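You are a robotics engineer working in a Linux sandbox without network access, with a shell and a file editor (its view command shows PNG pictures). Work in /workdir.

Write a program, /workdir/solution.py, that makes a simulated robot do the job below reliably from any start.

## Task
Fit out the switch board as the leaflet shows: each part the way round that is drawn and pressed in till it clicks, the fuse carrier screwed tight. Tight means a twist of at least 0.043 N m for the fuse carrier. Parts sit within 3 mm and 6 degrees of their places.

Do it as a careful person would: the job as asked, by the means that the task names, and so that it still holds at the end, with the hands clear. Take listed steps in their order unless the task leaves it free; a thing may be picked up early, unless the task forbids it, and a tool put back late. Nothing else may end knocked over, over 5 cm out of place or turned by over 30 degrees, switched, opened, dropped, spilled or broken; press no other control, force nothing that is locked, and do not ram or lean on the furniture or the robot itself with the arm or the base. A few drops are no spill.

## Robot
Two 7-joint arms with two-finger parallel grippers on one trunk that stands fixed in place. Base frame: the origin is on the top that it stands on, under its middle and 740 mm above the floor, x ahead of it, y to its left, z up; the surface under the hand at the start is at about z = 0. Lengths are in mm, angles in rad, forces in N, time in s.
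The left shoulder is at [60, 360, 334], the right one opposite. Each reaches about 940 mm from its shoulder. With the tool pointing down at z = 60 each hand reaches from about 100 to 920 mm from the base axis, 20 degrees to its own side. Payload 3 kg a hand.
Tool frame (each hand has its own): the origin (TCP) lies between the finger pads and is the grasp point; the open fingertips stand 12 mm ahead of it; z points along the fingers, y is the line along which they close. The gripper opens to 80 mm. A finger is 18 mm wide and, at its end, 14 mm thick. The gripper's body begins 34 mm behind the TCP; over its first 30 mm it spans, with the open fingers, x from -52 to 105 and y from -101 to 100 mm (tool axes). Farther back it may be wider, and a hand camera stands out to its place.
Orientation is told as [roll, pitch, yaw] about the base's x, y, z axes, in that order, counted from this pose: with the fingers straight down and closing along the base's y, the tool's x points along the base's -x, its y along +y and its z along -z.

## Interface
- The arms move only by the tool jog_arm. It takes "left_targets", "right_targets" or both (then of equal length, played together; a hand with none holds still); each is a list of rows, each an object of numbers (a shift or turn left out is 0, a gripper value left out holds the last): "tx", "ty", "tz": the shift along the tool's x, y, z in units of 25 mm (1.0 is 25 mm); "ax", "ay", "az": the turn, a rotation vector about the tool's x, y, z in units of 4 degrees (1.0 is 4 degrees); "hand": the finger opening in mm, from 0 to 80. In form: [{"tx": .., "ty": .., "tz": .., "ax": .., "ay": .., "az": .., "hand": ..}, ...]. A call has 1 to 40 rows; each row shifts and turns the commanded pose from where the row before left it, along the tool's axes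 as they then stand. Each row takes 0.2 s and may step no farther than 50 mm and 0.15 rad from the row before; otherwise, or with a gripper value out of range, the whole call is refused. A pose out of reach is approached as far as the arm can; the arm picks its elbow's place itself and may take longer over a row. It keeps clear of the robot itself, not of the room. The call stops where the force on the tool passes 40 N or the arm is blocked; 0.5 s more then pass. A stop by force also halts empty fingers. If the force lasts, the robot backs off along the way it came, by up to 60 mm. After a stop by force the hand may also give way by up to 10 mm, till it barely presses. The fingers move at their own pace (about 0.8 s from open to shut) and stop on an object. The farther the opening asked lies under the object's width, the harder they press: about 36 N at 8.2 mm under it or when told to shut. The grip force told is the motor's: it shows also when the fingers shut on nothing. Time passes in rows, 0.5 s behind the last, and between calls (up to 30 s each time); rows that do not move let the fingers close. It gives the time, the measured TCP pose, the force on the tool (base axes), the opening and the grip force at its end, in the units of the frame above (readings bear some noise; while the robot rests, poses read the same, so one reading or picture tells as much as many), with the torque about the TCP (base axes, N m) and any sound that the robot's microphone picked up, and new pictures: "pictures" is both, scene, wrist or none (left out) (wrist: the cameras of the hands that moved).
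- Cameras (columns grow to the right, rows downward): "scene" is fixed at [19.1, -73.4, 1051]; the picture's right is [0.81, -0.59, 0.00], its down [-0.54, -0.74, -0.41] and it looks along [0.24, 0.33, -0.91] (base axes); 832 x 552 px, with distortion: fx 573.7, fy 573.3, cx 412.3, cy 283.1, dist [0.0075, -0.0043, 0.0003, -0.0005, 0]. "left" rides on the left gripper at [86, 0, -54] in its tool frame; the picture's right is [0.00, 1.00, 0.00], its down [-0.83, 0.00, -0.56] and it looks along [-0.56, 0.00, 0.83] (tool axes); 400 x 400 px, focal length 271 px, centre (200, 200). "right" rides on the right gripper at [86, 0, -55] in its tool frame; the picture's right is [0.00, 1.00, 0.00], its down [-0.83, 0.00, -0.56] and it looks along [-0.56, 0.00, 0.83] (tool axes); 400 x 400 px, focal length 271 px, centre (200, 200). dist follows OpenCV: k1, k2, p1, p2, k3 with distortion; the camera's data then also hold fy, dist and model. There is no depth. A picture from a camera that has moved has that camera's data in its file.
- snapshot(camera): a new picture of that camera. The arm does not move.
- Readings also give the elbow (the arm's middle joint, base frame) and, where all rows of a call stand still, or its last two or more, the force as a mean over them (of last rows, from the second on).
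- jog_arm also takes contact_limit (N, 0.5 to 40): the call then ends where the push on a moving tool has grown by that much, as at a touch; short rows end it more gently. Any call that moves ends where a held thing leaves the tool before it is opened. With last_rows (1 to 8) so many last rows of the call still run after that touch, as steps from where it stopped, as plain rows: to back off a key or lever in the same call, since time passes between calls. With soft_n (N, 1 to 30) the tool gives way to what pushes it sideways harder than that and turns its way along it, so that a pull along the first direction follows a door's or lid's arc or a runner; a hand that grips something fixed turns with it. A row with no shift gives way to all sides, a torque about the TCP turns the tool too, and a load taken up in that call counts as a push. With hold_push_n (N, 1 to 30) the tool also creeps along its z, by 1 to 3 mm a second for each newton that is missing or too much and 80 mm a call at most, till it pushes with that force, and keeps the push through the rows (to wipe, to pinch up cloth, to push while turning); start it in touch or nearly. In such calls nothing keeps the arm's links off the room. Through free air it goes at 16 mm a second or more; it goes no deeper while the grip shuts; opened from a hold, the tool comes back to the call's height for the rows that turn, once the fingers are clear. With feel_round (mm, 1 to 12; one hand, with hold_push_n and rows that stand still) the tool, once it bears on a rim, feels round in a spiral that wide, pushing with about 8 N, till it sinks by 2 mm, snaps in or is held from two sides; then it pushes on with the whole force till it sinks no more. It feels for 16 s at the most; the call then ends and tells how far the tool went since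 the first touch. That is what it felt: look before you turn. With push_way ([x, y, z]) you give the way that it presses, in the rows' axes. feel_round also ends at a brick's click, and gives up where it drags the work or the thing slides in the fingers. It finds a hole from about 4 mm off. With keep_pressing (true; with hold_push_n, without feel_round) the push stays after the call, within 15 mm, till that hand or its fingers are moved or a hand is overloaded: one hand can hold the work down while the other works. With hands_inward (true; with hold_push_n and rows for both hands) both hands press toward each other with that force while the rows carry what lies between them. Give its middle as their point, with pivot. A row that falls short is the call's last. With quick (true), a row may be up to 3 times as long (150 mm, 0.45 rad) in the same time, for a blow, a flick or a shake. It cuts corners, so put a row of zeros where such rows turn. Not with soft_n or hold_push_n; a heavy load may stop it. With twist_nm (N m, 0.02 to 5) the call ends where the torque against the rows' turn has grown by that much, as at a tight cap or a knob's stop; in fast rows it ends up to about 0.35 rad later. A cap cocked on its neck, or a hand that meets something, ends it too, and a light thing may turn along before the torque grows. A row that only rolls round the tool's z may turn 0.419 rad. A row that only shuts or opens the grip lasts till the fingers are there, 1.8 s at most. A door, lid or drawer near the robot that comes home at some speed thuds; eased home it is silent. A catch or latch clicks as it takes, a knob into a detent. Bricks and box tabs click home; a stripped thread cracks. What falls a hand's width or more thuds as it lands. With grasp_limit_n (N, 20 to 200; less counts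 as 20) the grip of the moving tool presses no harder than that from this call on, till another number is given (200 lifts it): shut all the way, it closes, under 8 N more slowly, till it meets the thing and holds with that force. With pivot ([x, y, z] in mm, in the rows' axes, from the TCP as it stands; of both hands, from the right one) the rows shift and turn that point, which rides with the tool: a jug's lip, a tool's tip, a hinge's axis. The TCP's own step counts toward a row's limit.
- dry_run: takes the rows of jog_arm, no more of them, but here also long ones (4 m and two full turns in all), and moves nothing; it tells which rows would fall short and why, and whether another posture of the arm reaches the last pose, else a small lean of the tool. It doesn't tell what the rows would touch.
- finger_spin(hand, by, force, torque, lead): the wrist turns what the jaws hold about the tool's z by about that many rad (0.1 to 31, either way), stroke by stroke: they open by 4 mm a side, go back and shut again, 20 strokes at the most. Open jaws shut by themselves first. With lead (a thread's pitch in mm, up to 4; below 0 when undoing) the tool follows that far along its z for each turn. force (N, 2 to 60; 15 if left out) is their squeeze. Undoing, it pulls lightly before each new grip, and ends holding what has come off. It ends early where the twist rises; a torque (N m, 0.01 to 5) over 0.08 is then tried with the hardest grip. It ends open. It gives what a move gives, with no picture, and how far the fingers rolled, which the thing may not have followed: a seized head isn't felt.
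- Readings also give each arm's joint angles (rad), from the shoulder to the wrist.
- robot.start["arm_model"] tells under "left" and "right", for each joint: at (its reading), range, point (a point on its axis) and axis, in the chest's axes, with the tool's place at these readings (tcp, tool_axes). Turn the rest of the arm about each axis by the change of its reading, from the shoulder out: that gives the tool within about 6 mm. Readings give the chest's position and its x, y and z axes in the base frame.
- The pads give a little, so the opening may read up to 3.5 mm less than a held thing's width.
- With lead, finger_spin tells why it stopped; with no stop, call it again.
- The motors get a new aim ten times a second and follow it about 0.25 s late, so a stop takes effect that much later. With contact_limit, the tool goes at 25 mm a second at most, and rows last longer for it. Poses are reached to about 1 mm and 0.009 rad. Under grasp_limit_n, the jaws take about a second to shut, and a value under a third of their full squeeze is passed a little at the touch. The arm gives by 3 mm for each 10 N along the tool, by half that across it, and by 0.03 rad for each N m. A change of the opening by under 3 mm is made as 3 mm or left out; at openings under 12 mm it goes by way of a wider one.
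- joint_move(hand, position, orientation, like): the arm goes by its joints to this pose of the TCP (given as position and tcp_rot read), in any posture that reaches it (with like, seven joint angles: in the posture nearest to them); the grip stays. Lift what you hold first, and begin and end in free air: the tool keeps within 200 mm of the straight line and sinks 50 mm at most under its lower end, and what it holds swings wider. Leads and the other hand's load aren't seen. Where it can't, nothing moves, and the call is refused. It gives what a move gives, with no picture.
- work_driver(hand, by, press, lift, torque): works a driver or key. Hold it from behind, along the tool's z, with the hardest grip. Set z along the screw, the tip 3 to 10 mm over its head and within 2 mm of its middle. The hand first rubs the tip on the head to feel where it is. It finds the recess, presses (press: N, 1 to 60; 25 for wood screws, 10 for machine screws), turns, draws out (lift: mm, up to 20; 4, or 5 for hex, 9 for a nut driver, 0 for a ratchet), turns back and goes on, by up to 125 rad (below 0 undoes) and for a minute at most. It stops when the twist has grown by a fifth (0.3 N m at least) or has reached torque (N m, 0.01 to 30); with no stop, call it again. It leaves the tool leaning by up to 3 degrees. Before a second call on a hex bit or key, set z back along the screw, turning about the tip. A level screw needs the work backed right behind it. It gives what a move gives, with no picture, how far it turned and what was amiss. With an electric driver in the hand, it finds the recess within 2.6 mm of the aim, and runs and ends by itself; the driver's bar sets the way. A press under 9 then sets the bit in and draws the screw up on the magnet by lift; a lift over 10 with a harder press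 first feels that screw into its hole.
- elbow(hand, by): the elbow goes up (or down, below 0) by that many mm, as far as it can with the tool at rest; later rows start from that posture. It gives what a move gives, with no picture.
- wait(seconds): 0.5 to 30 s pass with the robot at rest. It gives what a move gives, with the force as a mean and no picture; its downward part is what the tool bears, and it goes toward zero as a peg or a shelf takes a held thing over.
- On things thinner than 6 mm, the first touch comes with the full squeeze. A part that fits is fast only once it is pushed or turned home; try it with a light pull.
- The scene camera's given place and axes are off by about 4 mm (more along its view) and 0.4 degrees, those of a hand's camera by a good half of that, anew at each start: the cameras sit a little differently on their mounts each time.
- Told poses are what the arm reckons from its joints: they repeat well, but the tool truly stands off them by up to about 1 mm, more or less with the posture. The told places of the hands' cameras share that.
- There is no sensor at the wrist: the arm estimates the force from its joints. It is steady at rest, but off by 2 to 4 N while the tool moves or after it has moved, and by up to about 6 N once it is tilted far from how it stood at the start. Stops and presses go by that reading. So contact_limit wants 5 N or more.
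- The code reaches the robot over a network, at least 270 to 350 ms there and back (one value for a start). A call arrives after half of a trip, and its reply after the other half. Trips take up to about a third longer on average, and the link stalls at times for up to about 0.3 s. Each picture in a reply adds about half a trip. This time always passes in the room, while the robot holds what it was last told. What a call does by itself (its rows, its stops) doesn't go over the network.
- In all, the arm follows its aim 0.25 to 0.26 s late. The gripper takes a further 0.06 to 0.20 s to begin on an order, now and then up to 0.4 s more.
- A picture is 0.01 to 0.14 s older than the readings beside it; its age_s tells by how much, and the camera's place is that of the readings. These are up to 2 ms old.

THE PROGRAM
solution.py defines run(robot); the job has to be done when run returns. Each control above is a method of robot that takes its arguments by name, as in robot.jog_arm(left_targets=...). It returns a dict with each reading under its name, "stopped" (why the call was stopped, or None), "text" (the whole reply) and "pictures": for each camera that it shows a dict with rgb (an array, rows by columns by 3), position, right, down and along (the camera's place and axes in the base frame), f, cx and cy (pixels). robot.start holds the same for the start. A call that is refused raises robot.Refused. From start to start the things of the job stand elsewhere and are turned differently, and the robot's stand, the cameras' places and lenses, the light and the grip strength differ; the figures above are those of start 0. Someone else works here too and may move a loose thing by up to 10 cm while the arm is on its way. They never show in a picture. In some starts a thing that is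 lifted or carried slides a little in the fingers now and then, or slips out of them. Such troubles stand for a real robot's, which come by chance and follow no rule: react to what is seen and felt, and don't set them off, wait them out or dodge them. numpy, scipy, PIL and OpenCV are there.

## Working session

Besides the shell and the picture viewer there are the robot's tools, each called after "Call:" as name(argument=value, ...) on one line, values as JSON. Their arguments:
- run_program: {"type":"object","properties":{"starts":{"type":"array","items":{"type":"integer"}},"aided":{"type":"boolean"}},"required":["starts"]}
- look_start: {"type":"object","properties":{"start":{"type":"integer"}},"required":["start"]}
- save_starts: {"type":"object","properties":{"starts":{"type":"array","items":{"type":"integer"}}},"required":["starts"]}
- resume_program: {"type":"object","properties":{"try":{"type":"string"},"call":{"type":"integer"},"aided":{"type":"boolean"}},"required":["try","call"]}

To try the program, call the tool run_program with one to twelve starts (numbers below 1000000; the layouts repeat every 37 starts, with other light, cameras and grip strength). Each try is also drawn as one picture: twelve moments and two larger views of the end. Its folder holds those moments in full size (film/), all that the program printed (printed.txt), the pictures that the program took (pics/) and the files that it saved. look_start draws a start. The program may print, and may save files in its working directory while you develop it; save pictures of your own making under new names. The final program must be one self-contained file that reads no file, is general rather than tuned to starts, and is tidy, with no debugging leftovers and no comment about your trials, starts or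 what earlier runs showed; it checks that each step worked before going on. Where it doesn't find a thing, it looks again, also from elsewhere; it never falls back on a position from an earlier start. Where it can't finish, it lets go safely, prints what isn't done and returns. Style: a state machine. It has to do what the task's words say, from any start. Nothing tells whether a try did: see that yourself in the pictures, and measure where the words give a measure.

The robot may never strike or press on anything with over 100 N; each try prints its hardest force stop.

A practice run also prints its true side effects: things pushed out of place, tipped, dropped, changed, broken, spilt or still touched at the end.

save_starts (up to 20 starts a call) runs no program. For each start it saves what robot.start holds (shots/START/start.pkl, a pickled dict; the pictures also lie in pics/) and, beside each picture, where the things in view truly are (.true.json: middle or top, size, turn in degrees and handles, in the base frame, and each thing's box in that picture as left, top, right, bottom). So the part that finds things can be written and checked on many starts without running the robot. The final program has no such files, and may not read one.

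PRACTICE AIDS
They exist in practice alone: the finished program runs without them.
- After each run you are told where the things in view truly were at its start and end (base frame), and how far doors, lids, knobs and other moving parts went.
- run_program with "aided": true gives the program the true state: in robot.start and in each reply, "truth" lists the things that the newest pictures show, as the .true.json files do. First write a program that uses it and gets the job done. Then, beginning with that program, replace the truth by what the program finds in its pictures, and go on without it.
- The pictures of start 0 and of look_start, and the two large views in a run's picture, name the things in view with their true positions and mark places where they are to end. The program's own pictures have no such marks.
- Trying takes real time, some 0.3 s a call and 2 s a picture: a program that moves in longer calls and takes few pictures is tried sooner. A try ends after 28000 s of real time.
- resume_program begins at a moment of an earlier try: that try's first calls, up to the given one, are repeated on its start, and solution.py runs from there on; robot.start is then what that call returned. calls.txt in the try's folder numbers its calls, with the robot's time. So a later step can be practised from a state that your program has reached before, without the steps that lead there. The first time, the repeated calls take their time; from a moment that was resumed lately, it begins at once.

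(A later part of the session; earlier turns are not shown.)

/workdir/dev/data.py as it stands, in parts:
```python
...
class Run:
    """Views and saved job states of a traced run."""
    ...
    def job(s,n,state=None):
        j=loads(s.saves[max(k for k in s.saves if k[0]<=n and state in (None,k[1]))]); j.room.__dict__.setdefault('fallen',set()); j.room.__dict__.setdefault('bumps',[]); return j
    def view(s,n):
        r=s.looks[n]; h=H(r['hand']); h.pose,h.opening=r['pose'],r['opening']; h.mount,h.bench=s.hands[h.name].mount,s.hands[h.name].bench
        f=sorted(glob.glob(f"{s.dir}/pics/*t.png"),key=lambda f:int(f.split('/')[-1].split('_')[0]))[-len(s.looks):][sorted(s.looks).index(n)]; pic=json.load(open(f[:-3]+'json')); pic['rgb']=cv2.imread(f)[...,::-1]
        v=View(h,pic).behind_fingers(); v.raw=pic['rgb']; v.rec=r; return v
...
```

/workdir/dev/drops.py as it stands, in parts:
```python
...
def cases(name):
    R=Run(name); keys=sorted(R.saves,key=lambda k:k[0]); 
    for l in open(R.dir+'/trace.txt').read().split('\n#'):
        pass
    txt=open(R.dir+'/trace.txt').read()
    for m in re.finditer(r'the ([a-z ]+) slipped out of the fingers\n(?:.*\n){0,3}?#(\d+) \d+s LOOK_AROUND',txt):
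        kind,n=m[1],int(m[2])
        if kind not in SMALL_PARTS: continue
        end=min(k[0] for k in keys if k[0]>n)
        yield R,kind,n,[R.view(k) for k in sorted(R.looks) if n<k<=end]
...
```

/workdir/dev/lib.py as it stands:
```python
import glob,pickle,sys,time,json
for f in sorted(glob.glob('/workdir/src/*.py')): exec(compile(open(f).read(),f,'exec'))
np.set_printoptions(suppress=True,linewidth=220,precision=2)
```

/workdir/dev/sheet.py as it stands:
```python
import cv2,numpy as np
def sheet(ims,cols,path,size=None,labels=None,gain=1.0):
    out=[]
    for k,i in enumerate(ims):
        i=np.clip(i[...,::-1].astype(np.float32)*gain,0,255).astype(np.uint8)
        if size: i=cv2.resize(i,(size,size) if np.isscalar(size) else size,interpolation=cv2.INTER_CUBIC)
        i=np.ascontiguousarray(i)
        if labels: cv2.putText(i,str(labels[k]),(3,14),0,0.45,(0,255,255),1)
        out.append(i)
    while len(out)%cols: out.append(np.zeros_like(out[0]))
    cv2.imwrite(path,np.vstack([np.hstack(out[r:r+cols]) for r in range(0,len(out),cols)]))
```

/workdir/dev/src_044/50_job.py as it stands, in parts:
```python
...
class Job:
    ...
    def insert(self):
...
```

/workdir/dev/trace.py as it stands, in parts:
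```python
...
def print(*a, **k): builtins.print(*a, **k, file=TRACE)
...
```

```bash
cd /workdir; cat src/25_room.py
```

```text
# ----------------------------------------------------------------------------
# What lies on the bench
# ----------------------------------------------------------------------------

class Obstacle:
    """A box with rounded edges."""

    def __init__(self, pose, half, rounding=0.0):
        self.pose, self.half, self.rounding = pose, np.asarray(half, float), rounding

    @classmethod
    def between(cls, low, high, rounding=0.0, pose=np.eye(4)):
        return cls(pose @ shift(*np.add(low, high) / 2), np.subtract(high, low) / 2, rounding)

    def distance(self, points):
        beyond = abs((points - self.pose[:3, 3]) @ self.pose[:3, :3]) - self.half
        return norm(np.maximum(beyond, 0)) + np.minimum(beyond.max(-1), 0) - self.rounding

    def hides(self, points, eye):
        """Whether it stands between the eye and each point."""
        start, half = apply(inv(self.pose), eye), self.half + 0.8 * self.rounding
        rays = (points - eye) @ self.pose[:3, :3] + 1e-9
        near, far = (-start - np.sign(rays) * half) / rays, (-start + np.sign(rays) * half) / rays
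        return np.maximum(near.max(-1), 0) < np.minimum(far.min(-1), 1)

    def corners(self):
        return apply(self.pose, np.array(list(itertools.product((-1, 1), repeat=3))) * self.half)


def robot_body(shoulders):
    """The camera mast and the arms' feet, with the berth that the robot gives them."""
    parts = [Obstacle.between((0, 0, -50), (0, 0, 20), 52), Obstacle.between((-80, -25, 85), (70, 25, 106), 2),
             Obstacle.between((-2000, -20, 100), (15, 20, 2000), 14)]
    for x, y, _ in shoulders:
        parts += [Obstacle.between((x, y, 58), (x, y, 220), 101),
                  Obstacle.between((x - 150, y - 92, -50), (x + 25, y + 92, 22), 4),
                  Obstacle.between((x - 150, y - 70, 0), (x, y + 70, 130), 14)]
    return parts


def leaflet(foot, width=420.0):
    """An A3 sheet that leans back from the middle of its foot."""
    return Obstacle.between((0, -width / 2, -170), (300, width / 2, 0), pose=foot @ turn(Y, -63.5 * DEG))


class Thing:
    """One part of the job, and where it was seen last.

    It is sure once its face has been seen from near by, and askew if it lies or leans on something else.
    """

    def __init__(self, kind, pose):
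        self.kind, self.shape, self.pose, self.sure, self.askew = kind, SHAPES[kind], pose, False, False

    @property
    def middle(self):
        return apply(self.pose, self.shape.middle)

    def obstacle(self):
        return Obstacle.between(self.shape.low, self.shape.high, pose=self.pose)

    def pieces(self):
        return [Obstacle.between(points.min(0), points.max(0), pose=self.pose) for points, _ in self.shape.solids]

    def follow(self, views, least):
        """Refines its pose; tells whether the pictures show it there."""
        guess = self.pose if self.askew else rested(self.shape, self.pose, self.middle)
        slack, backdrop = ((3, 3, 2, 0.04, 0.04, 0.1), None) if self.askew else (ON_BENCH, "table")
        options = {"reaches": (8, 6, 4, 3, 2, 1.5, 1.5), "backdrop": backdrop}
        pose, match = fit(self.shape, guess, views, slack, **options)
        if self.kind in BIG_PARTS[1:] and match < 0.68:
            slots_off = [guess, *[pose @ shift(k * PITCH) for k in (-2, -1, 1, 2)]]
            pose, match = best_fit(self.shape, slots_off, views, slack, **options)
        if self.kind in SMALL_PARTS and not self.askew:
            _, match, pose = max(examine(lookalikes(self.kind), pose, views).values(), key=lambda found: found.match)
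            pose = nearest([pose @ spin for spin in spins(4)], guess)
        if match > least:
            self.pose = pose
        return match > least


Finding = collections.namedtuple("Finding", "score match pose")
ON_BENCH, ANYHOW = (6, 6, 0.3, 0.002, 0.002, 0.2), (6, 6, 6, 0.2, 0.2, 0.2)
BIG_PARTS = ["back box", "grid plate", "board"]
MODULES = ["white switch"] * 4 + ["fan regulator", "socket", "red switch", "pilot lamp", "fuse holder", "charging port"]
SMALL_PARTS = MODULES + ["fuse carrier", "knob", "fuse stand"]
LOOKALIKES = [("white switch", "pilot lamp"), ("socket", "fan regulator"), ("red switch",), ("charging port",),
              ("fuse holder",), ("knob",), ("fuse carrier",), ("fuse stand",)]
MODULE_RESTS = [np.eye(4), turn(Y, -86 * DEG), turn(X, 83 * DEG), turn(X, np.pi)]
WAYS_ROUND = {"socket": 4, "fan regulator": 4, "white switch": 2, "red switch": 2, "fuse holder": 2}
RESTS = {"knob": [np.eye(4), turn(Y, -np.pi / 2)], "fuse carrier": [turn(Y, -np.pi / 2), turn(X, np.pi)],
         "fuse stand": [np.eye(4)]}


def lookalikes(kind):
    return next((group for group in LOOKALIKES if kind in group), ())


def rested(shape, rotation, place):
    """The pose of a shape, turned so, that lies on the bench with its middle over a place."""
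    x, y, _ = apply(rotation, shape.middle)
    return shift(place[0] - x, place[1] - y, -apply(rotation, shape.corners)[:, 2].min()) @ rotation


def spins(count):
    return [turn(Z, 2 * np.pi * k / count) for k in range(count)]


def nearest(poses, other):
    """The pose that is turned most like another."""
    return min(poses, key=lambda pose: norm(twist(pose, other)[3:]))


def tell_apart(kinds, pose, views, surround=0.0):
    """For each of some parts with one outline: (score, quality, pose) of the way round that fits best."""
    guesses = [(kind, pose @ spin) for kind in kinds for spin in spins(WAYS_ROUND.get(kind, 1))]
    scores, areas = rate_guesses([(SHAPES[kind], pose) for kind, pose in guesses], views, 0.6, surround)
    return {guesses[i][0]: (scores[i, 0], scores[i, 0] / areas[i], guesses[i][1]) for i in np.argsort(scores[:, 0])}


def face_match(shape, pose, view):
    """How well the markings on a module's face match a picture, whatever shadows lie on it: from -1 to 1."""
    x, y = np.meshgrid(np.arange(shape.low[0] + 2, shape.high[0] - 2, 0.5), np.arange(-20.5, 20.6, 0.5))
    points, eye = np.stack([x, y, np.full_like(x, FLANGE)], -1), apply(inv(pose), view.eye)
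    paints = shape.cast(eye, points.reshape(-1, 3) - eye)[1]
    drawn = np.reshape([PAINTS[paint][0] for paint in paints], points.shape)
    shown, seen = view.tints_at(apply(pose, points))
    details = [gaussian_filter(tint, (1, 1, 0)) - gaussian_filter(tint, (12, 12, 0)) for tint in (drawn, shown)]
    drawn, shown = (unit((detail[seen] * (0.5, 1, 1)).ravel()) for detail in details)
    return drawn @ shown


def bore_down(pose, views):
    """The knob's pose, turned end for end if need be so that its black bore lies in its underside."""
    rings = np.array([disc(diameter, 0, 0)[:16] for diameter in (3, 17)])
    vote, flipped = 0.0, pose @ shift(z=15) @ turn(X, np.pi)
    for view, (side, underside) in itertools.product(views, ((1, pose), (-1, flipped))):
        tint, seen = view.tints_at(apply(underside, rings))
        facing = max(-underside[:3, 2] @ unit(view.eye - underside[:3, 3]) - 0.2, 0)
        vote += side * seen.all() * facing * (np.diff(np.median(tint[..., 0], 1))[0] - 0.25) / gap(view.camera, pose)
    return pose if vote >= 0 else rested(SHAPES["knob"], flipped, apply(pose, 7.5 * Z))


def along_fuse(pose, views):
    """The carrier's pose, turned about its cap if need be to where the pictures show the fuse's thin grey streak."""
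    cap, votes = shift(*apply(pose, 7.5 * Z)), np.zeros(72)
    poses = np.array([cap @ spin @ inv(cap) @ pose for spin in spins(len(votes))])
    fuses = np.array([apply(each, np.outer(np.arange(-19.5, -3, 1.5), Z)) for each in poses])
    for view in views:
        beside = 6 * unit(np.cross(poses[:, None, :3, 2], fuses - view.eye))
        tint, seen = (np.array(lines) for lines in zip(*[view.tints_at(fuses + k * beside) for k in (0, -1, 1)]))
        grey = tint[..., 2] - tint[..., 1]
        votes += (np.clip(grey[0] - np.maximum(grey[1:].max(0), -0.1) - 0.04, 0, 0.25) * seen.all(0)).sum(1)
    return poses[votes.argmax()] if votes.max() > 1.5 * votes[0] + 0.2 else pose


def examine(kinds, guess, views, surround=0.0):
    """For each of some parts with one outline: how its paints and its edges match, and its pose."""
    findings = {}
    guess = along_fuse(guess, views) if "fuse carrier" in kinds else guess
    for kind, (score, quality, pose) in tell_apart(kinds, guess, views, surround).items():
        shape = SHAPES[kind]
        pose = rested(shape, pose, apply(pose, shape.middle))
        pose, support = fit(shape, pose, views, ON_BENCH, reaches=(4, 3, 2, 1.5, 1.5))
        findings[kind] = Finding(score * (1 + support), min(1.25 * support, (support + quality) / 2),
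                                 bore_down(pose, views) if kind == "knob" else pose)
    return findings


def identify(place, views, span=15.0):
    """What may lie near a place: the best finding for each kind of part."""
    steps = np.arange(-span - 16, span + 17, 2.0)
    patch = np.stack(np.broadcast_arrays(place[0] + steps, place[1] + steps[:, None], 12.0), -1)
    seen = [view.tints_at(patch) for view in views]
    area = {paint: 4 * max(((likeness(tint, paint) > np.maximum(likeness(tint, "table"), 0.3)) & clear).sum()
                           for tint, clear in seen) for paint in PAINTS}
    guesses = []
    for group in LOOKALIKES:
        shape = SHAPES[group[0]]
        if all(area[paint] > least for paint, least in shape.telltales.items()):
            for rest in RESTS.get(group[0], MODULE_RESTS):
                yaws = np.arange(0, 180 if abs(rest[2, 2]) > 0.9 else 360, 15) * DEG
                guesses += [(group, rested(shape, turn(Z, yaw) @ rest, place)) for yaw in yaws]
    if not guesses:
        return {}
    steps = np.arange(-span, span + 1, 2.0)
    offsets = np.array([(x, y, 0) for x in steps for y in steps])
    scores, areas = rate_guesses([(SHAPES[group[0]], pose) for group, pose in guesses], views, 1.8, 0.6, offsets)
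    best, results = scores.max(1) * (scores.max(1) > np.maximum(0.7 * scores.max(), 0.15 * areas)), {}
    for _ in range(4):
        i = best.argmax()
        if best[i] <= 0:
            break
        group, pose = guesses[i]
        for k, (kinds, other) in enumerate(guesses):
            if kinds == group and np.allclose(other[2], pose[2]):
                best[k] *= 0.9 if norm(twist(other, pose)[3:]) > 0.6 else 0
        pose = shift(*offsets[scores[i].argmax()]) @ pose
        pose, _ = fit(SHAPES[group[0]], pose, views, ON_BENCH, reaches=(4, 3, 2))
        for kind, found in examine(group, pose, views, 0.6).items():
            if found.score > results.get(kind, (0,))[0]:
                results[kind] = found
    return results


def identify_askew(kind, place, views):
    """The best finding for a part that lies anyhow near a place."""
    shape, ranks = SHAPES[kind], np.arange(100)
    rotations = [turn(Z, 2.4 * k) @ turn(Y, np.arccos(1 - (k + 0.5) / 50)) @ turn(Z, spin * DEG)
                 for k in ranks for spin in (range(0, 180, 20) if kind in MODULES else [0])]
    guesses = [(shape, shift(*place) @ rotation @ shift(*-shape.middle)) for rotation in rotations]
    offsets = np.array(list(itertools.product(np.arange(-12, 13, 3.0), repeat=3)))
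    scores, _ = rate_guesses(guesses, views, 2.0, 0.4, offsets)
    fits = [fit(shape, shift(*offsets[scores[i].argmax()]) @ guesses[i][1], views, ANYHOW, backdrop=None)
            for i in np.argsort(-scores.max(1))[:16]]
    scores, areas = rate_guesses([(shape, pose) for pose, _ in fits], views, 0.8, 0.4)
    return max((Finding(score * support, (support + score / area) / 2, pose)
                for (pose, support), score, area in zip(fits, scores[:, 0], areas)), key=lambda found: found.score)


def best_of(results):
    return max(results, key=lambda kind: results[kind][0])


class Chart:
    """Pictures laid flat on a level plane over the bench."""

    CELL = 3.0
    XS, YS = np.arange(-30, 720, CELL), np.arange(-500, 960, CELL)

    def __init__(self, views, height, screens=()):
        self.points = np.stack(np.broadcast_arrays(self.XS[:, None], self.YS, height), -1)
        self.tints, self.seen = (np.array(layers) for layers in zip(*[view.tints_at(self.points) for view in views]))
        for view, seen in zip(views, self.seen):
            behind = view.eye + (self.points - view.eye) * view.eye[2] / (view.eye[2] - height)
            for screen in screens:
                seen[seen] = ~screen.hides(behind[seen], view.eye)
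        self.known = self.seen.any(0)

    def like(self, paint):
        values = np.zeros(self.seen.shape, np.float32)
        values[self.seen] = likeness(self.tints[self.seen], paint)
        return values

    def mean(self, values):
        return np.float32((values * self.seen).sum(0) / np.maximum(self.seen.sum(0), 1))

    def values_at(self, values, points):
        return sample(np.float32(values), (points[..., 1::-1] - (self.YS[0], self.XS[0])) / self.CELL)

    def bare(self):
        """Where any picture shows the bench."""
        table = self.like("table")
        shares = table / np.maximum(np.maximum(table, self.like("tan")), 0.4)
        return np.max([cv2.GaussianBlur(share, (0, 0), 0.8) for share in shares], 0) > 0.6

    def search(self, values, pattern, radius, yaws):
        """The best match of a turned pattern at each cell, from -1 to 1, and its turn."""
        steps = np.arange(-int(radius / self.CELL), int(radius / self.CELL) + 1) * self.CELL
        x, y = np.meshgrid(steps, steps, indexing="ij")
        scores = []
        for yaw in yaws:
            weights = np.float32(pattern(x * np.cos(yaw) + y * np.sin(yaw), y * np.cos(yaw) - x * np.sin(yaw)))
            weights /= 2 * np.where(weights > 0, weights[weights > 0].sum(), -weights[weights < 0].sum())
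            scores.append(cv2.filter2D(np.float32(values), -1, weights, borderType=cv2.BORDER_CONSTANT))
        return np.max(scores, 0), yaws[np.argmax(scores, 0)]

    def peaks(self, scores, least, apart):
        """Cells of the best scores, best first."""
        scores = scores.copy()
        while scores.max() > least:
            cell = np.unravel_index(scores.argmax(), scores.shape)
            yield cell
            scores[norm(self.points - self.points[cell]) < apart] = least


def beyond_plate(u, v):
    return np.maximum(abs(u) - PLATE_SIZE[0] / 2, abs(v) - PLATE_SIZE[1] / 2)


def locate(shape, chart, values, pattern, views, height, tilts=(np.eye(4),), slack=ON_BENCH):
    """The pose of the box, the plate or the board among the likely places in a chart, or None."""
    scores, yaws = chart.search(values, pattern, 135, np.arange(0, 180, 3) * DEG)
    found = []
    for cell in itertools.islice(chart.peaks(scores, 0.1, 15), 4):
        guess = shift(*chart.points[cell][:2], height) @ turn(Z, yaws[cell])
        near = [view for view in views if view.shows(apply(guess, shape.corners)).mean() > 0.2]
        if near:
            found += [fit(shape, guess @ tilt @ half, near, slack) for tilt in tilts for half in spins(2)]
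    pose, support = max(found, key=lambda result: result[1], default=(None, 0))
< truncated lines 291-304 >
... return locate(SHAPES["back box"], chart, (2.0 * shaded - 1) * chart.known, rim, views, 0)


def find_plate(shape, views, height, **options):
    """Finds the plate, loose or fitted, by its grey face at this height."""
    chart, top = Chart(views, height), DECK * (shape is not SHAPES["grid plate"])

    def face(u, v):
        beyond = beyond_plate(u, v)
        slots = (abs(abs(v) - ROW) < BODY_LENGTH / 2) & (abs(u) < 3 * PITCH)
        return np.where(beyond < 0, ~slots, -1.0 * (beyond < 10))

    grey = (chart.tints[..., 0] > -0.1) & (chart.tints[..., 1] - chart.tints[..., 2] < -0.28)
    pose = locate(shape, chart, chart.mean(2.0 * grey - 1), face, views, height - top, **options)
    return None if pose is None else arrow_way(raised(pose, top), views) @ shift(z=-top)


def find_loose_plate(views):
    """Finds the plate on the bench, or else lying or leaning on the box."""
    shape, thick = SHAPES["grid plate"], PLATE_THICK + RIM
    tilts = [turn(X, a * DEG) @ turn(Y, b * DEG) for a in (-14, 0, 14) for b in (-14, 0, 14)]
    searches = itertools.chain([find_plate(shape, views, thick)], (
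        find_plate(shape, views, thick + lift, tilts=tilts, slack=ANYHOW) for lift in (BOX_HEIGHT, 30, 12)))
    return next((pose for pose in searches if pose is not None), None)


def arrow_way(pose, views):
    """The plate's pose, turned if need be so that its y runs the way of the arrow: the head is the wider end."""
    x, y = np.meshgrid(np.arange(-10, 10.1, 0.5), np.arange(-8, 8.1, 0.5))
    points = np.stack([x, y, np.full_like(x, PRINT / 2)], -1)
    arrow = 1.0 * (SHAPES["grid plate"].colour_at(points.reshape(-1, 3)) == "red").reshape(x.shape)
    vote = 0.0
    for view in views:
        tint, seen = view.tints_at(apply(pose, points))
        vote += seen.all() * (tint[..., 1] * (arrow - arrow[::-1])).sum() / gap(view.camera, pose) ** 3
    return pose if vote >= 0 else pose @ turn(Z, np.pi)


class Room:
    """What stands where, and how far the board is fitted out."""

    def __init__(self, shoulders, camera):
        self.body = robot_body(shoulders)
        self.walls = [Obstacle.between((725, -2000, 0), (2000, 2000, 2000)), Obstacle(shift(*camera), (0, 0, 0), 90),
                      Obstacle.between((-2000, -2000, 0), (2000, -610, 2000)),
                      Obstacle.between((-2000, -2000, 0), (-350, 2000, 2000))]
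        self.leaflets = [leaflet(shift(440), 3000)]
        self.neighbour = Obstacle.between((0, -600, 0), (725, 2000, 115))
        self.edge = self.base = None
        self.things, self.clutter, self.bumps, self.fallen = [], [], [], set()
        self.done = 0

    @property
    def steps(self):
        """The leaflet's steps that are still to do."""
        return STEPS[self.done:]

    def furniture(self):
        return self.body + self.walls + self.leaflets + [self.neighbour] + self.clutter

    def obstacles(self, ignore=()):
        """All that is in the way; piece by piece if a thing that lies on something else is to be taken."""
        finely = any(thing.askew for thing in ignore)
        return self.furniture() + [box for thing in self.things if thing not in ignore
                                   for box in (thing.pieces() if finely else [thing.obstacle()])]

    def chart_furniture(self, views):
        """Finds the leaflets and the edge to the neighbouring bench."""
        chart = Chart(views, 0.0, self.body + [thing.obstacle() for thing in self.things])
        bare = chart.bare()
        shares = bare.sum(0) / np.maximum(chart.known.sum(0), 1)
        ends = chart.YS[(shares < 0.12) & (chart.known.sum(0) > 60) & (chart.YS > 300)]
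        self.edge = edge = ends[0] if len(ends) else chart.YS[-1]
        self.neighbour = Obstacle.between((0, edge + 46, 0), (725, 2000, 115))
        self.leaflets = [leaflet(shift(430, edge + 1100), 2000)]

        def foot(u, v):
            before, beside = (u < 0) & (u > -15), (u > 0) & (u < 70) & (abs(v) < 240)
            return np.where(abs(v) < 210, ((u > 0) & (u < 50)) - 1.0 * before, -0.7 * beside)

        chart.known[:, chart.YS > edge - 10] = False
        scores, yaws = chart.search(chart.known * (1 - 2.0 * bare), foot, 240, np.arange(-8, 8.1, 1) * DEG)
        seen = cv2.blur(np.float32(chart.known), (int(420 / chart.CELL), 3), borderType=cv2.BORDER_CONSTANT)
        scores *= (abs(chart.points[..., 0] - 500) < 110) * (chart.points[..., 1] < edge) / np.maximum(seen, 0.3) ** 0.5
        offsets = np.arange(-450, 451, chart.CELL)
        band = np.stack(np.broadcast_arrays(np.arange(8, 40, chart.CELL)[:, None], offsets, 0.0), -1)
        for cell in chart.peaks(scores, 0.36, 400):
            line = shift(*chart.points[cell]) @ turn(Z, yaws[cell])
            covered = chart.values_at(chart.known * (1 - 4.0 * bare), apply(line, band)).mean(0)
            fits = np.convolve(covered, np.ones(int(420 / chart.CELL)), "same") - abs(offsets) / 200
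            self.leaflets.append(leaflet(line @ shift(y=offsets[fits.argmax()])))

    def screens(self):
        """What may hide a small part from a camera."""
        return self.body + self.leaflets + [thing.obstacle() for thing in self.things if thing.kind in BIG_PARTS]

    def in_sight(self, place, views, count):
        """The nearest of the pictures that show a place and its surroundings."""
        ring = place + 22 * np.array([X, -X, Y, -Y, 0.5 * Z])
        ranked = []
        for view in views:
            free = view.shows(ring) & ~np.any([screen.hides(ring, view.eye) for screen in self.screens()], 0)
            if free[-1] and free.sum() >= 3:
                ranked.append((norm(view.eye - place) + 150 * (~free).sum(), view))
        return [view for _, view in sorted(ranked, key=lambda pair: pair[0])[:count]]

    def past_screens(self, view, thing):
        """A picture without the big things that hide some of a small one."""
        corners = thing.obstacle().corners()
        return view.behind(*[other.obstacle().corners() for other in self.things if other.kind in BIG_PARTS
                             and other is not thing and other.obstacle().hides(corners, view.eye).sum() > 1
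                             and thing.kind in SMALL_PARTS])

    def read_face(self, thing, view):
        """Settles a module's kind and way round by its face; a lookalike that bore that name takes the other."""
        wanted = [step.kind for step in self.steps]
        readings = [(face_match(SHAPES[kind], thing.pose @ spin, view), kind, thing.pose @ spin)
                    for kind in lookalikes(thing.kind) if kind in wanted and kind in MODULES
                    for spin in spins(WAYS_ROUND.get(kind, 1))]
        match, kind, pose = max(readings, key=lambda reading: reading[0], default=(0, None, None))
        if match > 0.5:
            twins = [other for other in self.things if other.kind == kind != thing.kind]
            if len(twins) >= wanted.count(kind):
                other = min(twins, key=lambda twin: twin.sure)
                other.kind, other.shape, other.sure = thing.kind, thing.shape, False
            thing.kind, thing.shape, thing.pose, thing.sure = kind, SHAPES[kind], pose, True

    def plausible(self, results):
        """Those findings that match well enough and lie in nothing else."""
        return {kind: found for kind, found in results.items() if found.match > 0.4 and all(
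            screen.distance(Thing(kind, found.pose).middle) + screen.rounding / 4 > 3 for screen in self.screens())}

    def near(self, place):
        """The things that may have been moved from, or to, a place; all of them if none is given."""
        return [thing for thing in self.things if place is None or thing.obstacle().distance(place) < 120]

    def find_big_parts(self, views, held, place=None):
        """Follows the box and the plate, or the board that they make, and looks for them afresh where that fails."""
        joined = self.base is not None and self.base.kind == "board"
        for kind in ["board"] if joined else BIG_PARTS[:2]:
            thing = next((thing for thing in self.things + held if thing.kind == kind), None)
            if thing is not None:
                good = [view for view in views if view.shows(apply(thing.pose, thing.shape.corners)).mean() > 0.5]
                if thing not in self.near(place) or not good or thing.follow(good, 0.5):
                    continue
            if kind == "back box":
                pose = find_box(views)
            else:
                pose = find_plate(self.base.shape, views, DECK) if joined else find_loose_plate(views)
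            if pose is None:
                continue
            if thing is None:
                thing = self.base if joined else Thing(kind, pose)
                self.things.append(thing)
            thing.pose = nearest([pose @ spin for spin in spins(2)], thing.pose) if self.done > 1 else pose
            thing.askew = abs(pose - rested(thing.shape, pose, thing.middle)).max() > 4 or pose[2, 2] < 0.999
            self.base = self.base if kind == "grid plate" else thing

    def find_small_parts(self, views, held, place=None):
        """Drops the parts that are gone from their places and looks for all that are missing."""
        for thing in self.near(place):
            good = [view for view in self.in_sight(thing.middle, views, 3) if norm(view.eye - thing.middle) < 400]
            if thing.kind in SMALL_PARTS and good and not thing.follow(good, 0.33):
                doubted = place is not None and norm((thing.middle - place)[:2]) < 30
                if doubted or any(view.shows_bench(thing.middle) for view in good):
                    self.things.remove(thing)
        others = self.chart_parts(views, self.missing(held), place)
        for kind in self.fallen & set(self.missing(held)):
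            self.find_fallen(kind, views)
        return others

    def missing(self, held):
        known = collections.Counter(each.kind for each in self.things + held + STEPS[:self.done])
        return list((collections.Counter(SMALL_PARTS) - known).elements())

    def find_fallen(self, kind, views):
        """Looks for a part in any pose on or beside the other things, where its paints show unexplained."""
        views = [view.against(self.things, self.furniture()) for view in views]
        spans = (20, 670), (-480, self.edge), (6, 96)
        points = np.stack(np.meshgrid(*[np.arange(*span, 4.0) for span in spans]), -1)
        flat, votes = points.reshape(len(points), -1, 3), np.zeros(points.shape[:3], np.float32)
        for view in views:
            alike = np.max([likeness(view.tints(), paint) for paint in SHAPES[kind].telltales], 0)
            strange, pixels = np.float32(alike > view.explained + 0.1), view.project(flat)
            seen = (sample(view.open, pixels) > 0.99) & (sample(view.depth, pixels) > norm(flat - view.eye))
            votes += (seen * (sample(strange, pixels) - 0.35)).reshape(votes.shape)
        votes = gaussian_filter(votes, 1.5)
        points, votes = points[votes > 0.2], votes[votes > 0.2]
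        votes *= np.min([thing.obstacle().distance(points) for thing in self.things], 0) < 22
        for box in self.furniture() + [thing.obstacle() for thing in self.things if thing.kind in SMALL_PARTS]:
            votes[box.distance(points) < 4] = 0
        findings = []
        while len(findings) < 5 and votes.any():
            place = points[votes.argmax()]
            votes[norm(points - place) < 22] = 0
            near = [view for view in views if view.shows(place[None])[0]
                    and sample(view.depth, view.project(place[None, None]))[0, 0] > norm(place - view.eye)]
            if len(near) > 1:
                findings.append(identify_askew(kind, place, sorted(near, key=lambda view: norm(place - view.eye))[:3]))
        findings = [found for found in findings if found.match > 0.4 and self.has_space(Thing(kind, found.pose))]
        found = max(findings, key=lambda found: found.score, default=None)
        if found:
            self.things.append(Thing(kind, found.pose))
            self.things[-1].askew = True

    def has_space(self, thing):
        """Whether a thing would stick neither in the bench nor in another."""
        spokes = apply(thing.pose, thing.shape.bulk) - thing.middle
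        core = thing.middle + np.vstack([share * spokes for share in (0, 0.4, 0.75)])
        return core[:, 2].min() > 0 and all((other.shape.colour_at(apply(inv(other.pose), core)) == "table").all()
                                            for other in self.things)

    def chart_parts(self, views, kinds, place=None):
        """Adds those of the wanted small parts that the pictures show; gives the boxes round all else."""
        chart = Chart(views, 10.0, self.screens())
        x, y = chart.points[..., 0], chart.points[..., 1]
        taken = chart.known & ~chart.bare() & (y < self.edge - 5) & (x > 20) & (x < 670)
        for thing in self.things:
            taken &= thing.obstacle().distance(chart.points) > 8
        blobs = cv2.GaussianBlur(np.float32(taken), (0, 0), 2.5) - 0.6 * cv2.GaussianBlur(np.float32(taken), (0, 0), 9)
        blobs *= (y > -420) & (place is None or norm(chart.points - place) < 260)
        sightings = []
        for cell in chart.peaks(blobs, 0.12, 34):
            near = self.in_sight(chart.points[cell], views, 3)
            results = self.plausible(identify(chart.points[cell], near)) if near else {}
            if results:
                kind = best_of(results)
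                sightings.append((results[kind].score, Thing(kind, results[kind].pose).middle, results))
        places, distinct = [thing.middle for thing in self.things], []
        for _, middle, results in sorted(sightings, key=lambda sighting: -sighting[0]):
            if all(norm(middle - other) > 28 for other in places):
                places.append(middle)
                distinct.append(results)
        values = np.array([[results[kind].score * results[kind].match ** 2 if kind in results else 0 for kind in kinds]
                           for results in distinct]).reshape(len(distinct), len(kinds))
        for i, j in zip(*linear_sum_assignment(values, maximize=True)):
            if values[i, j] > 0:
                self.things.append(Thing(kinds[j], distinct[i][kinds[j]].pose))
                taken &= self.things[-1].obstacle().distance(chart.points) > 12
                self.clutter = [box for box in self.clutter if box.distance(self.things[-1].middle) > 0
                                or box.half.max() > 40 or kinds[j] in self.fallen]
        count, labels = cv2.connectedComponents(cv2.morphologyEx(np.uint8(taken), cv2.MORPH_OPEN, np.ones((3, 3))))
        boxes = [cv2.minAreaRect(np.float32(chart.points[labels == label][:, :2])) for label in range(1, count)]
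        return [Obstacle(shift(*middle) @ turn(Z, angle * DEG), (*np.add(size, 4) / 2, 22))
                for middle, size, angle in boxes]
```

```bash
cd /workdir; cat > dev/t70.py <<'E'
import sys; sys.path.insert(0,'dev')
from data import *
r=Run('048_start166')
ims=[]
for n in (220,222):
    v=r.view(n); ims.append(cv2.resize(np.ascontiguousarray(v.raw),(700,700),interpolation=cv2.INTER_CUBIC))
    print(n,v.rec['pose'],v.rec['opening'])
    for t in v.rec['truth']: print('  ',t['name'],t['centre'],t['yaw'],t.get('tilt'),t.get('size'))
cv2.imwrite('dev/o.png',np.hstack(ims)[...,::-1])
j=r.job(225,'RECOVER'); h=[h for h in j.hands if h.name=='left'][0]
print(h.readings['text']); print(h.joints)
j=r.job(215,'FETCH'); print(j.way.posture)
for n in (229,232,235):
    if n in r.looks:
        for t in r.looks[n]['truth']: 
            if t['name']=='white switch': print(n,'  ',t['name'],t['centre'],t['yaw'],t.get('tilt'),t.get('size'))
E
python3 dev/t70.py
```

```text
220 [[  1.     0.05   0.   398.2 ]
 [  0.05  -1.     0.   378.7 ]
 [  0.    -0.    -1.    83.9 ]
 [  0.     0.     0.     1.  ]] 53.9
   wooden back box [370.0, 128.0, 25.0] -90.0 0 [184.0, 160.0, 50.0]
   grid plate [370.0, 128.0, 50.0] 90.0 0 [184.0, 160.0, 16.0]
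   white switch [390.0, 378.0, 11.0] -177.0 86 [23.0, 46.0, 36.0]
   white switch [200.0, 40.0, 11.0] 24.0 86 [23.0, 46.0, 36.0]
   white switch [333.0, 69.0, 55.0] 90.0 0 [23.0, 46.0, 36.0]
   white switch [333.0, 93.0, 54.0] 90.0 0 [23.0, 46.0, 36.0]
   fan regulator [515.0, 79.0, 22.0] 158.0 0 [46.0, 46.0, 43.0]
   socket module [487.0, 178.0, 16.0] 96.0 0 [46.0, 46.0, 32.0]
   red switch [219.0, 246.0, 11.0] 52.0 86 [23.0, 46.0, 36.0]
   pilot lamp [250.0, 82.0, 11.0] -164.0 86 [23.0, 46.0, 34.0]
   fuse holder [315.0, 299.0, 11.0] -107.0 86 [23.0, 46.0, 32.0]
   charging port [431.0, -1.0, 11.0] 107.0 86 [23.0, 46.0, 32.0]
   fuse carrier [186.0, 612.0, 8.0] -176.0 90 [16.0, 16.0, 35.0]
   regulator knob [201.0, 673.0, 8.0] -145.0 0 [28.0, 28.0, 16.0]
   leaflet [637.0, 438.0, 133.0] -93.0 0 [420.0, 193.0, 265.0]
   fuse stand [263.0, 685.0, 12.0] -90.0 0 [40.0, 40.0, 24.0]
222 [[  1.     0.05   0.   399.3 ]
 [  0.05  -1.     0.   379.5 ]
 [  0.    -0.    -1.    37.7 ]
 [  0.     0.     0.     1.  ]] 53.9
   wooden back box [370.0, 128.0, 25.0] -90.0 0 [184.0, 160.0, 50.0]
   grid plate [370.0, 128.0, 50.0] 90.0 0 [184.0, 160.0, 16.0]
   white switch [390.0, 378.0, 11.0] -177.0 86 [23.0, 46.0, 36.0]
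   white switch [200.0, 40.0, 11.0] 24.0 86 [23.0, 46.0, 36.0]
   white switch [333.0, 69.0, 55.0] 90.0 0 [23.0, 46.0, 36.0]
   white switch [333.0, 93.0, 54.0] 90.0 0 [23.0, 46.0, 36.0]
   fan regulator [515.0, 79.0, 22.0] 158.0 0 [46.0, 46.0, 43.0]
   socket module [487.0, 178.0, 16.0] 96.0 0 [46.0, 46.0, 32.0]
   red switch [219.0, 246.0, 11.0] 52.0 86 [23.0, 46.0, 36.0]
   pilot lamp [250.0, 82.0, 11.0] -164.0 86 [23.0, 46.0, 34.0]
   fuse holder [315.0, 299.0, 11.0] -107.0 86 [23.0, 46.0, 32.0]
   charging port [431.0, -1.0, 11.0] 107.0 86 [23.0, 46.0, 32.0]
   fuse carrier [186.0, 612.0, 8.0] -176.0 90 [16.0, 16.0, 35.0]
   regulator knob [201.0, 673.0, 8.0] -145.0 0 [28.0, 28.0, 16.0]
   leaflet [637.0, 438.0, 133.0] -93.0 0 [420.0, 193.0, 265.0]
   fuse stand [263.0, 685.0, 12.0] -90.0 0 [40.0, 40.0, 24.0]
clock: 586.3
left_position: [398.2, 379.5, 14.0]
left_tcp_rot: [0.002, -0.007, -3.091]
left_force: [1.5, 0.7, -0.5]
left_mean force: [1.45, 0.65, -0.57]
left_wrist_torque: [-0.09, 0.22, 0.08]
left_gripper_width: 49.5
left_gripper_force: 0.1
left_joint angles: [0.227, 0.562, -0.435, 2.363, -2.423, -0.349, -0.787]
left_elbow: [294.2, 341.9, 561.9]
right_position: [363.5, -424.6, 450.0]
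right_tcp_rot: [0.0, 0.002, -0.204]
right_force: [0.0, 0.6, 0.1]
right_mean force: [-0.08, 0.53, 0.04]
right_wrist_torque: [0.11, -0.1, -0.08]
right_gripper_width: 53.0
right_gripper_force: 0.1
right_joint angles: [-0.201, -0.796, -0.007, 2.468, -0.003, 1.47, -0.002]
right_elbow: [-105.2, -326.9, 613.9]
left joints allow a turn about the tool's z of: [3.316, -3.316]
chest position: [0.1, -0.1, 334.0]
chest axes: [[1.0, 0.0, 0.0], [0.0, 1.0, 0.0], [0.0, 0.0, 1.0]]
stops so far: 1, the hardest at 112 N
[ 0.23  0.56 -0.43  2.36 -2.42 -0.35 -0.79]
[ 0.48  0.42 -0.67  2.39 -2.58 -0.49 -0.61]
229    white switch [390.0, 379.0, 11.0] -177.0 86 [23.0, 46.0, 36.0]
229    white switch [200.0, 40.0, 11.0] 24.0 86 [23.0, 46.0, 36.0]
229    white switch [333.0, 69.0, 55.0] 90.0 0 [23.0, 46.0, 36.0]
229    white switch [333.0, 93.0, 54.0] 90.0 0 [23.0, 46.0, 36.0]
235    white switch [390.0, 379.0, 11.0] -177.0 86 [23.0, 46.0, 36.0]
235    white switch [200.0, 40.0, 11.0] 24.0 86 [23.0, 46.0, 36.0]
235    white switch [333.0, 69.0, 55.0] 90.0 0 [23.0, 46.0, 36.0]
235    white switch [333.0, 93.0, 54.0] 90.0 0 [23.0, 46.0, 36.0]
```

View /workdir/dev/o.png

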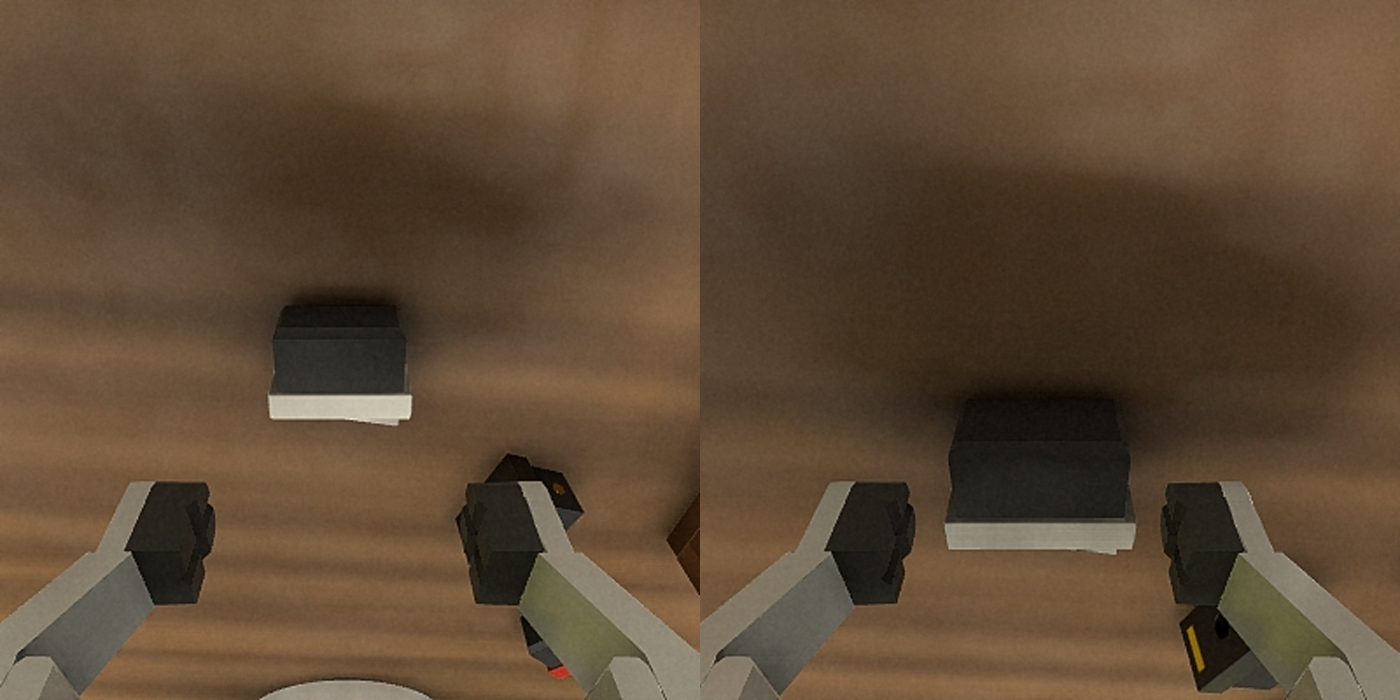

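```bash
cd /workdir; grep -B3 -A1 "passed its limit" runs/*/trace.txt | cut -c1-230 | sed 's/runs\///; s/\/trace.txt//' | tail -120
```

```text
--
032_start53-   things fan regulator 435,143; socket 334,110; fuse stand 263,585; charging port 166,155; pilot lamp 150,87; red switch 260,74; knob 233,469; fuse carrier 230,645; fuse holder 429,-80; board 452,279; w
032_start53-   way 16.9 white switch [464. 244.  66.] left SET_DOWN tilt 8 w 52.0 cpu 2.8
032_start53-#518 1265s FETCH white switch
032_start53:   #527 jog_arm stopped in row 1 (left hand): the force on the tool passed its limit at 53 N (the readings {} F [0.3, -3.3, 3.3] w 38.4
032_start53-#528 1297s SET_DOWN white switch
--
032_start53-   things board 452,281; white switch! 524,171; socket 333,109; fan regulator 434,143; fuse holder 429,-80; red switch 260,74; fuse stand 263,584; charging port 165,155; pilot lamp 148,86; knob 233,469; 
032_start53-   way 16.9 white switch [463. 246.  67.] right SET_DOWN tilt 0 w 52.0 cpu 2.8
032_start53-#567 1394s FETCH white switch
032_start53:   #577 jog_arm stopped in row 1 (right hand): the force on the tool passed its limit at 40 N (the reading {} F [-1.7, 0.9, 2.1] w 23.7
032_start53-FETCH: the fingers met 24 mm where the white switch has 52
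--
032_start53-   things board 452,283; white switch! 524,171; socket 333,109; fan regulator 435,143; fuse holder 429,-80; red switch 260,74; fuse stand 263,584; charging port 165,155; pilot lamp 148,86; knob 233,469; 
032_start53-   way 16.9 white switch [463. 246.  67.] right SET_DOWN tilt 16 w 52.0 cpu 2.9
032_start53-#585 1454s FETCH white switch
032_start53:   #592 jog_arm stopped in row 1 (right hand): the force on the tool passed its limit at 40 N (the reading {} F [0.4, 1.7, 2.6] w 36.3
032_start53-#593 1474s SET_DOWN white switch
--
032_start53-   things board 452,285; socket 334,109; fan regulator 435,143; fuse holder 429,-80; red switch 261,74; fuse stand 263,584; charging port 166,155; pilot lamp 148,86; knob 233,469; fuse carrier 230,645; w
032_start53-   way 16.8 white switch [465. 250.  66.] left SET_DOWN tilt 0 w 52.0 cpu 2.8
032_start53-#630 1561s FETCH white switch
032_start53:   #637 jog_arm stopped in row 1 (left hand): the force on the tool passed its limit at 40 N (the readings {} F [0.2, -1.7, 0.9] w 28.5
032_start53-#638 1589s SET_DOWN white switch
--
032_start93-   seen 0.7164179104477612 [-0.52 -0.31  6.76 -0.   -0.    0.  ] False
032_start93-#272 617s PRESS white switch
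032_start93-   #275 jog_arm stopped in row 8 (left hand): the force on the tool changed by as much as was asked; the c {} F [1.1, 0.4, 1.9] w 0.0
032_start93:   #282 jog_arm stopped in row 1 (left hand): the force on the tool passed its limit at 40 N (the readings {} F [-0.5, 0.0, 4.9] w 0.0
032_start93:   #286 jog_arm stopped in row 1 (left hand): the force on the tool passed its limit at 43 N (the readings {} F [0.5, 0.1, 3.7] w 0.0
032_start93-   pressed again 6.797277385832203 
--
032_start93-   seen 0.7178217821782178 [-0.69 -0.43  6.22 -0.   -0.01 -0.  ] False
032_start93-#294 646s PRESS white switch
032_start93-   #296 jog_arm stopped in row 9 (left hand): the force on the tool changed by as much as was asked; the c {} F [1.8, 0.9, 1.8] w 0.0
032_start93:   #299 jog_arm stopped in row 1 (left hand): the force on the tool passed its limit at 40 N (the readings {} F [1.0, 0.1, 2.2] w 0.0
032_start93:   #303 jog_arm stopped in row 1 (left hand): the force on the tool passed its limit at 45 N (the readings {} F [0.5, -0.9, 1.5] w 0.0
032_start93-   pressed again 6.5536981983609195 
--
032_start93-   seen 0.7574257425742574 [-0.84 -0.47  6.37 -0.   -0.01 -0.  ] False
032_start93-#311 669s PRESS white switch
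032_start93-   #313 jog_arm stopped in row 9 (left hand): the force on the tool changed by as much as was asked; the c {} F [0.9, 0.9, 2.5] w 0.0
032_start93:   #317 jog_arm stopped in row 1 (left hand): the force on the tool passed its limit at 40 N (the readings {} F [2.7, 0.1, 2.2] w 0.0
032_start93-   pressed again 6.578931506946745 
--
032_start93-   seen 0.7761194029850746 [-1.07 -0.52  6.58 -0.   -0.01 -0.  ] False
032_start93-#340 710s PRESS white switch
032_start93-   #342 jog_arm stopped in row 9 (left hand): the force on the tool changed by as much as was asked; the c {} F [2.1, -1.9, 1.0] w 0.0
032_start93:   #347 jog_arm stopped in row 1 (left hand): the force on the tool passed its limit at 45 N (the readings {} F [1.1, -0.6, 1.2] w 0.0
032_start93-   pressed again 6.637601972885179 
--
032_start93-   seen 0.7376237623762376 [-0.33 -0.31  5.35 -0.   -0.01  0.  ] False
032_start93-#357 733s PRESS white switch
032_start93-   #359 jog_arm stopped in row 9 (left hand): the force on the tool changed by as much as was asked; the c {} F [0.7, 0.7, 2.3] w 0.0
032_start93:   #362 jog_arm stopped in row 1 (left hand): the force on the tool passed its limit at 40 N (the readings {} F [0.3, 0.7, 3.4] w 0.0
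032_start93:   #366 jog_arm stopped in row 1 (left hand): the force on the tool passed its limit at 40 N (the readings {} F [0.7, 1.0, 3.6] w 0.0
032_start93-   pressed again 6.26726394019758 
--
032_start93-   seen 0.7227722772277227 [-0.49 -0.28  5.52  0.   -0.01  0.  ] False
032_start93-#375 757s PRESS white switch
032_start93-   #377 jog_arm stopped in row 9 (left hand): the force on the tool changed by as much as was asked; the c {} F [1.2, -1.1, 2.8] w 0.0
032_start93:   #380 jog_arm stopped in row 1 (left hand): the force on the tool passed its limit at 47 N (the readings {} F [1.1, -0.6, 3.8] w 0.0
032_start93-   pressed again 6.691128294298082 
--
032_start93-   seen 0.7178217821782178 [-0.73 -0.35  6.   -0.   -0.01  0.  ] False
032_start93-#386 774s PRESS white switch
032_start93-   #388 jog_arm stopped in row 9 (left hand): the force on the tool changed by as much as was asked; the c {} F [2.3, 0.6, 2.9] w 0.0
032_start93:   #393 jog_arm stopped in row 1 (left hand): the force on the tool passed its limit at 41 N (the readings {} F [0.3, 0.2, 4.2] w 0.0
032_start93:   #397 jog_arm stopped in row 1 (left hand): the force on the tool passed its limit at 40 N (the readings {} F [1.3, 0.1, 3.8] w 0.0
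032_start93-   pressed again 6.3994442245156336 
--
032_start93-   seen 0.7178217821782178 [-0.24 -0.24  5.12 -0.   -0.01  0.  ] False
032_start93-#406 800s PRESS white switch
032_start93-   #408 jog_arm stopped in row 9 (left hand): the force on the tool changed by as much as was asked; the c {} F [0.9, 0.9, 2.2] w 0.0
032_start93:   #412 jog_arm stopped in row 1 (left hand): the force on the tool passed its limit at 40 N (the readings {} F [1.7, 0.2, 3.3] w 0.0
032_start93:   #416 jog_arm stopped in row 1 (left hand): the force on the tool passed its limit at 47 N (the readings {} F [1.4, -0.2, -0.2] w 0.0
032_start93-   pressed again 6.424287235964172 
--
032_start93-   seen 0.7475247524752475 [-1.1  -0.49  6.62 -0.   -0.01  0.  ] False
032_start93-#425 825s PRESS white switch
032_start93-   #427 jog_arm stopped in row 8 (left hand): the force on the tool changed by as much as was asked; the c {} F [1.8, -0.6, 2.0] w 0.0
032_start93:   #430 jog_arm stopped in row 1 (left hand): the force on the tool passed its limit at 40 N (the readings {} F [2.0, -0.2, 1.7] w 0.0
032_start93-   pressed again 6.324549794648931 
--
032_start93-   seen 0.7524752475247525 [-0.2  -0.03  5.25 -0.   -0.01  0.  ] False
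032_start93-#439 844s PRESS white switch
032_start93-   #441 jog_arm stopped in row 9 (left hand): the force on the tool changed by as much as was asked; the c {} F [1.5, 0.1, 3.4] w 0.0
032_start93:   #444 jog_arm stopped in row 1 (left hand): the force on the tool passed its limit at 44 N (the readings {} F [1.7, 0.7, 4.4] w 0.0
032_start93-   pressed again 6.374846223729534 
--
032_start93-   seen 0.7623762376237624 [-0.85 -0.37  6.39 -0.   -0.01  0.  ] False
032_start93-#462 878s PRESS white switch
032_start93-   #464 jog_arm stopped in row 9 (left hand): the force on the tool changed by as much as was asked; the c {} F [2.2, 0.0, 3.1] w 0.0
032_start93:   #467 jog_arm stopped in row 1 (left hand): the force on the tool passed its limit at 40 N (the readings {} F [2.9, -0.2, 2.0] w 0.0
032_start93:   #470 jog_arm stopped in row 1 (left hand): the force on the tool passed its limit at 58 N (the readings {} F [2.3, -0.3, 1.1] w 0.0
032_start93-   pressed again 6.380375456377422 
--
038_start25-   #47 joint_move None {'head pan, tilt': [0.01, 1.063]} F [-0.7, 0.6, 1.8] w 80.0
038_start25-   #48 joint_move None {'head pan, tilt': [0.01, 1.063]} F [-0.2, 1.9, 2.4] w 80.0
038_start25-   #49 jog_arm None {'head pan, tilt': [0.01, 1.063]} F [-0.3, 1.9, 2.5] w 19.9
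038_start25:   #50 jog_arm stopped in row 5 (left hand): the force on the tool passed its limit at 44 N (the readings {'head pan, tilt': [0.01, 1.063]} F [-1.8, 1.0, 0.5] w 19.9
038_start25-   #51 jog_arm stopped in row 4 (left hand): the force on the tool changed by as much as was asked; the c {'head pan, tilt': [0.01, 1.063]} F [-1.2, 0.0, 5.4] w 19.9
--
048_start158-#293 616s FETCH white switch
048_start158-   #297 follow white switch True [ 0.72 -0.89  0.72  0.69] [-0.24 -0.47  0.81] 0.0 [('white switch', [0.4, 0.7, 0.1], -144.0, 86)]
048_start158-   #299 follow white switch True [ 0.62 -0.89  0.61  0.63] [-0.46 -0.74 -0.31] 0.4 [('white switch', [0.9, 1.4, 0.4], -144.0, 86)]
048_start158:   #301 jog_arm stopped in row 1 (left hand): the force on the tool passed its limit at 50 N (the readings {} F [-0.4, 2.1, 3.2] w 39.7
048_start158-FETCH: the fingers met 40 mm where the white switch has 40
--
048_start158-#552 1111s FETCH fuse holder
048_start158-   #555 follow fuse holder True [ 0.75 -0.9   0.75] [ 1.28 -1.04  0.55] 0.2 [('fuse holder', [-1.3, 0.0, 0.2], -17.0, 86)]
048_start158-   #557 follow fuse holder True [ 0.7  -0.84  0.72] [-0.49 -0.03 -0.12] 0.1 [('fuse holder', [-0.8, 0.1, 0.3], -17.0, 86)]
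048_start158:   #559 jog_arm stopped in row 1 (right hand): the force on the tool passed its limit at 40 N (the reading {} F [0.7, -0.6, -1.7] w 39.7
048_start158-FETCH: the fingers met 40 mm where the fuse holder has 40
--
048_start166-#215 566s FETCH white switch
048_start166-   #220 follow white switch True [ 0.69 -0.93  0.7   0.67] [0.53 0.76 0.1 ] 0.1 [('white switch', [-0.4, -1.1, 0.2], -177.0, 86)]
048_start166-   #222 follow white switch True [ 0.75 -0.9   0.75  0.76] [-0.26  0.1  -0.4 ] 0.2 [('white switch', [-0.2, -1.2, 0.6], -177.0, 86)]
048_start166:   #224 jog_arm stopped in row 1 (left hand): the force on the tool passed its limit at 112 N (the reading {} F [1.4, 1.1, 0.1] w 40.0
048_start166-FETCH: the fingers met 40 mm where the white switch has 40
```

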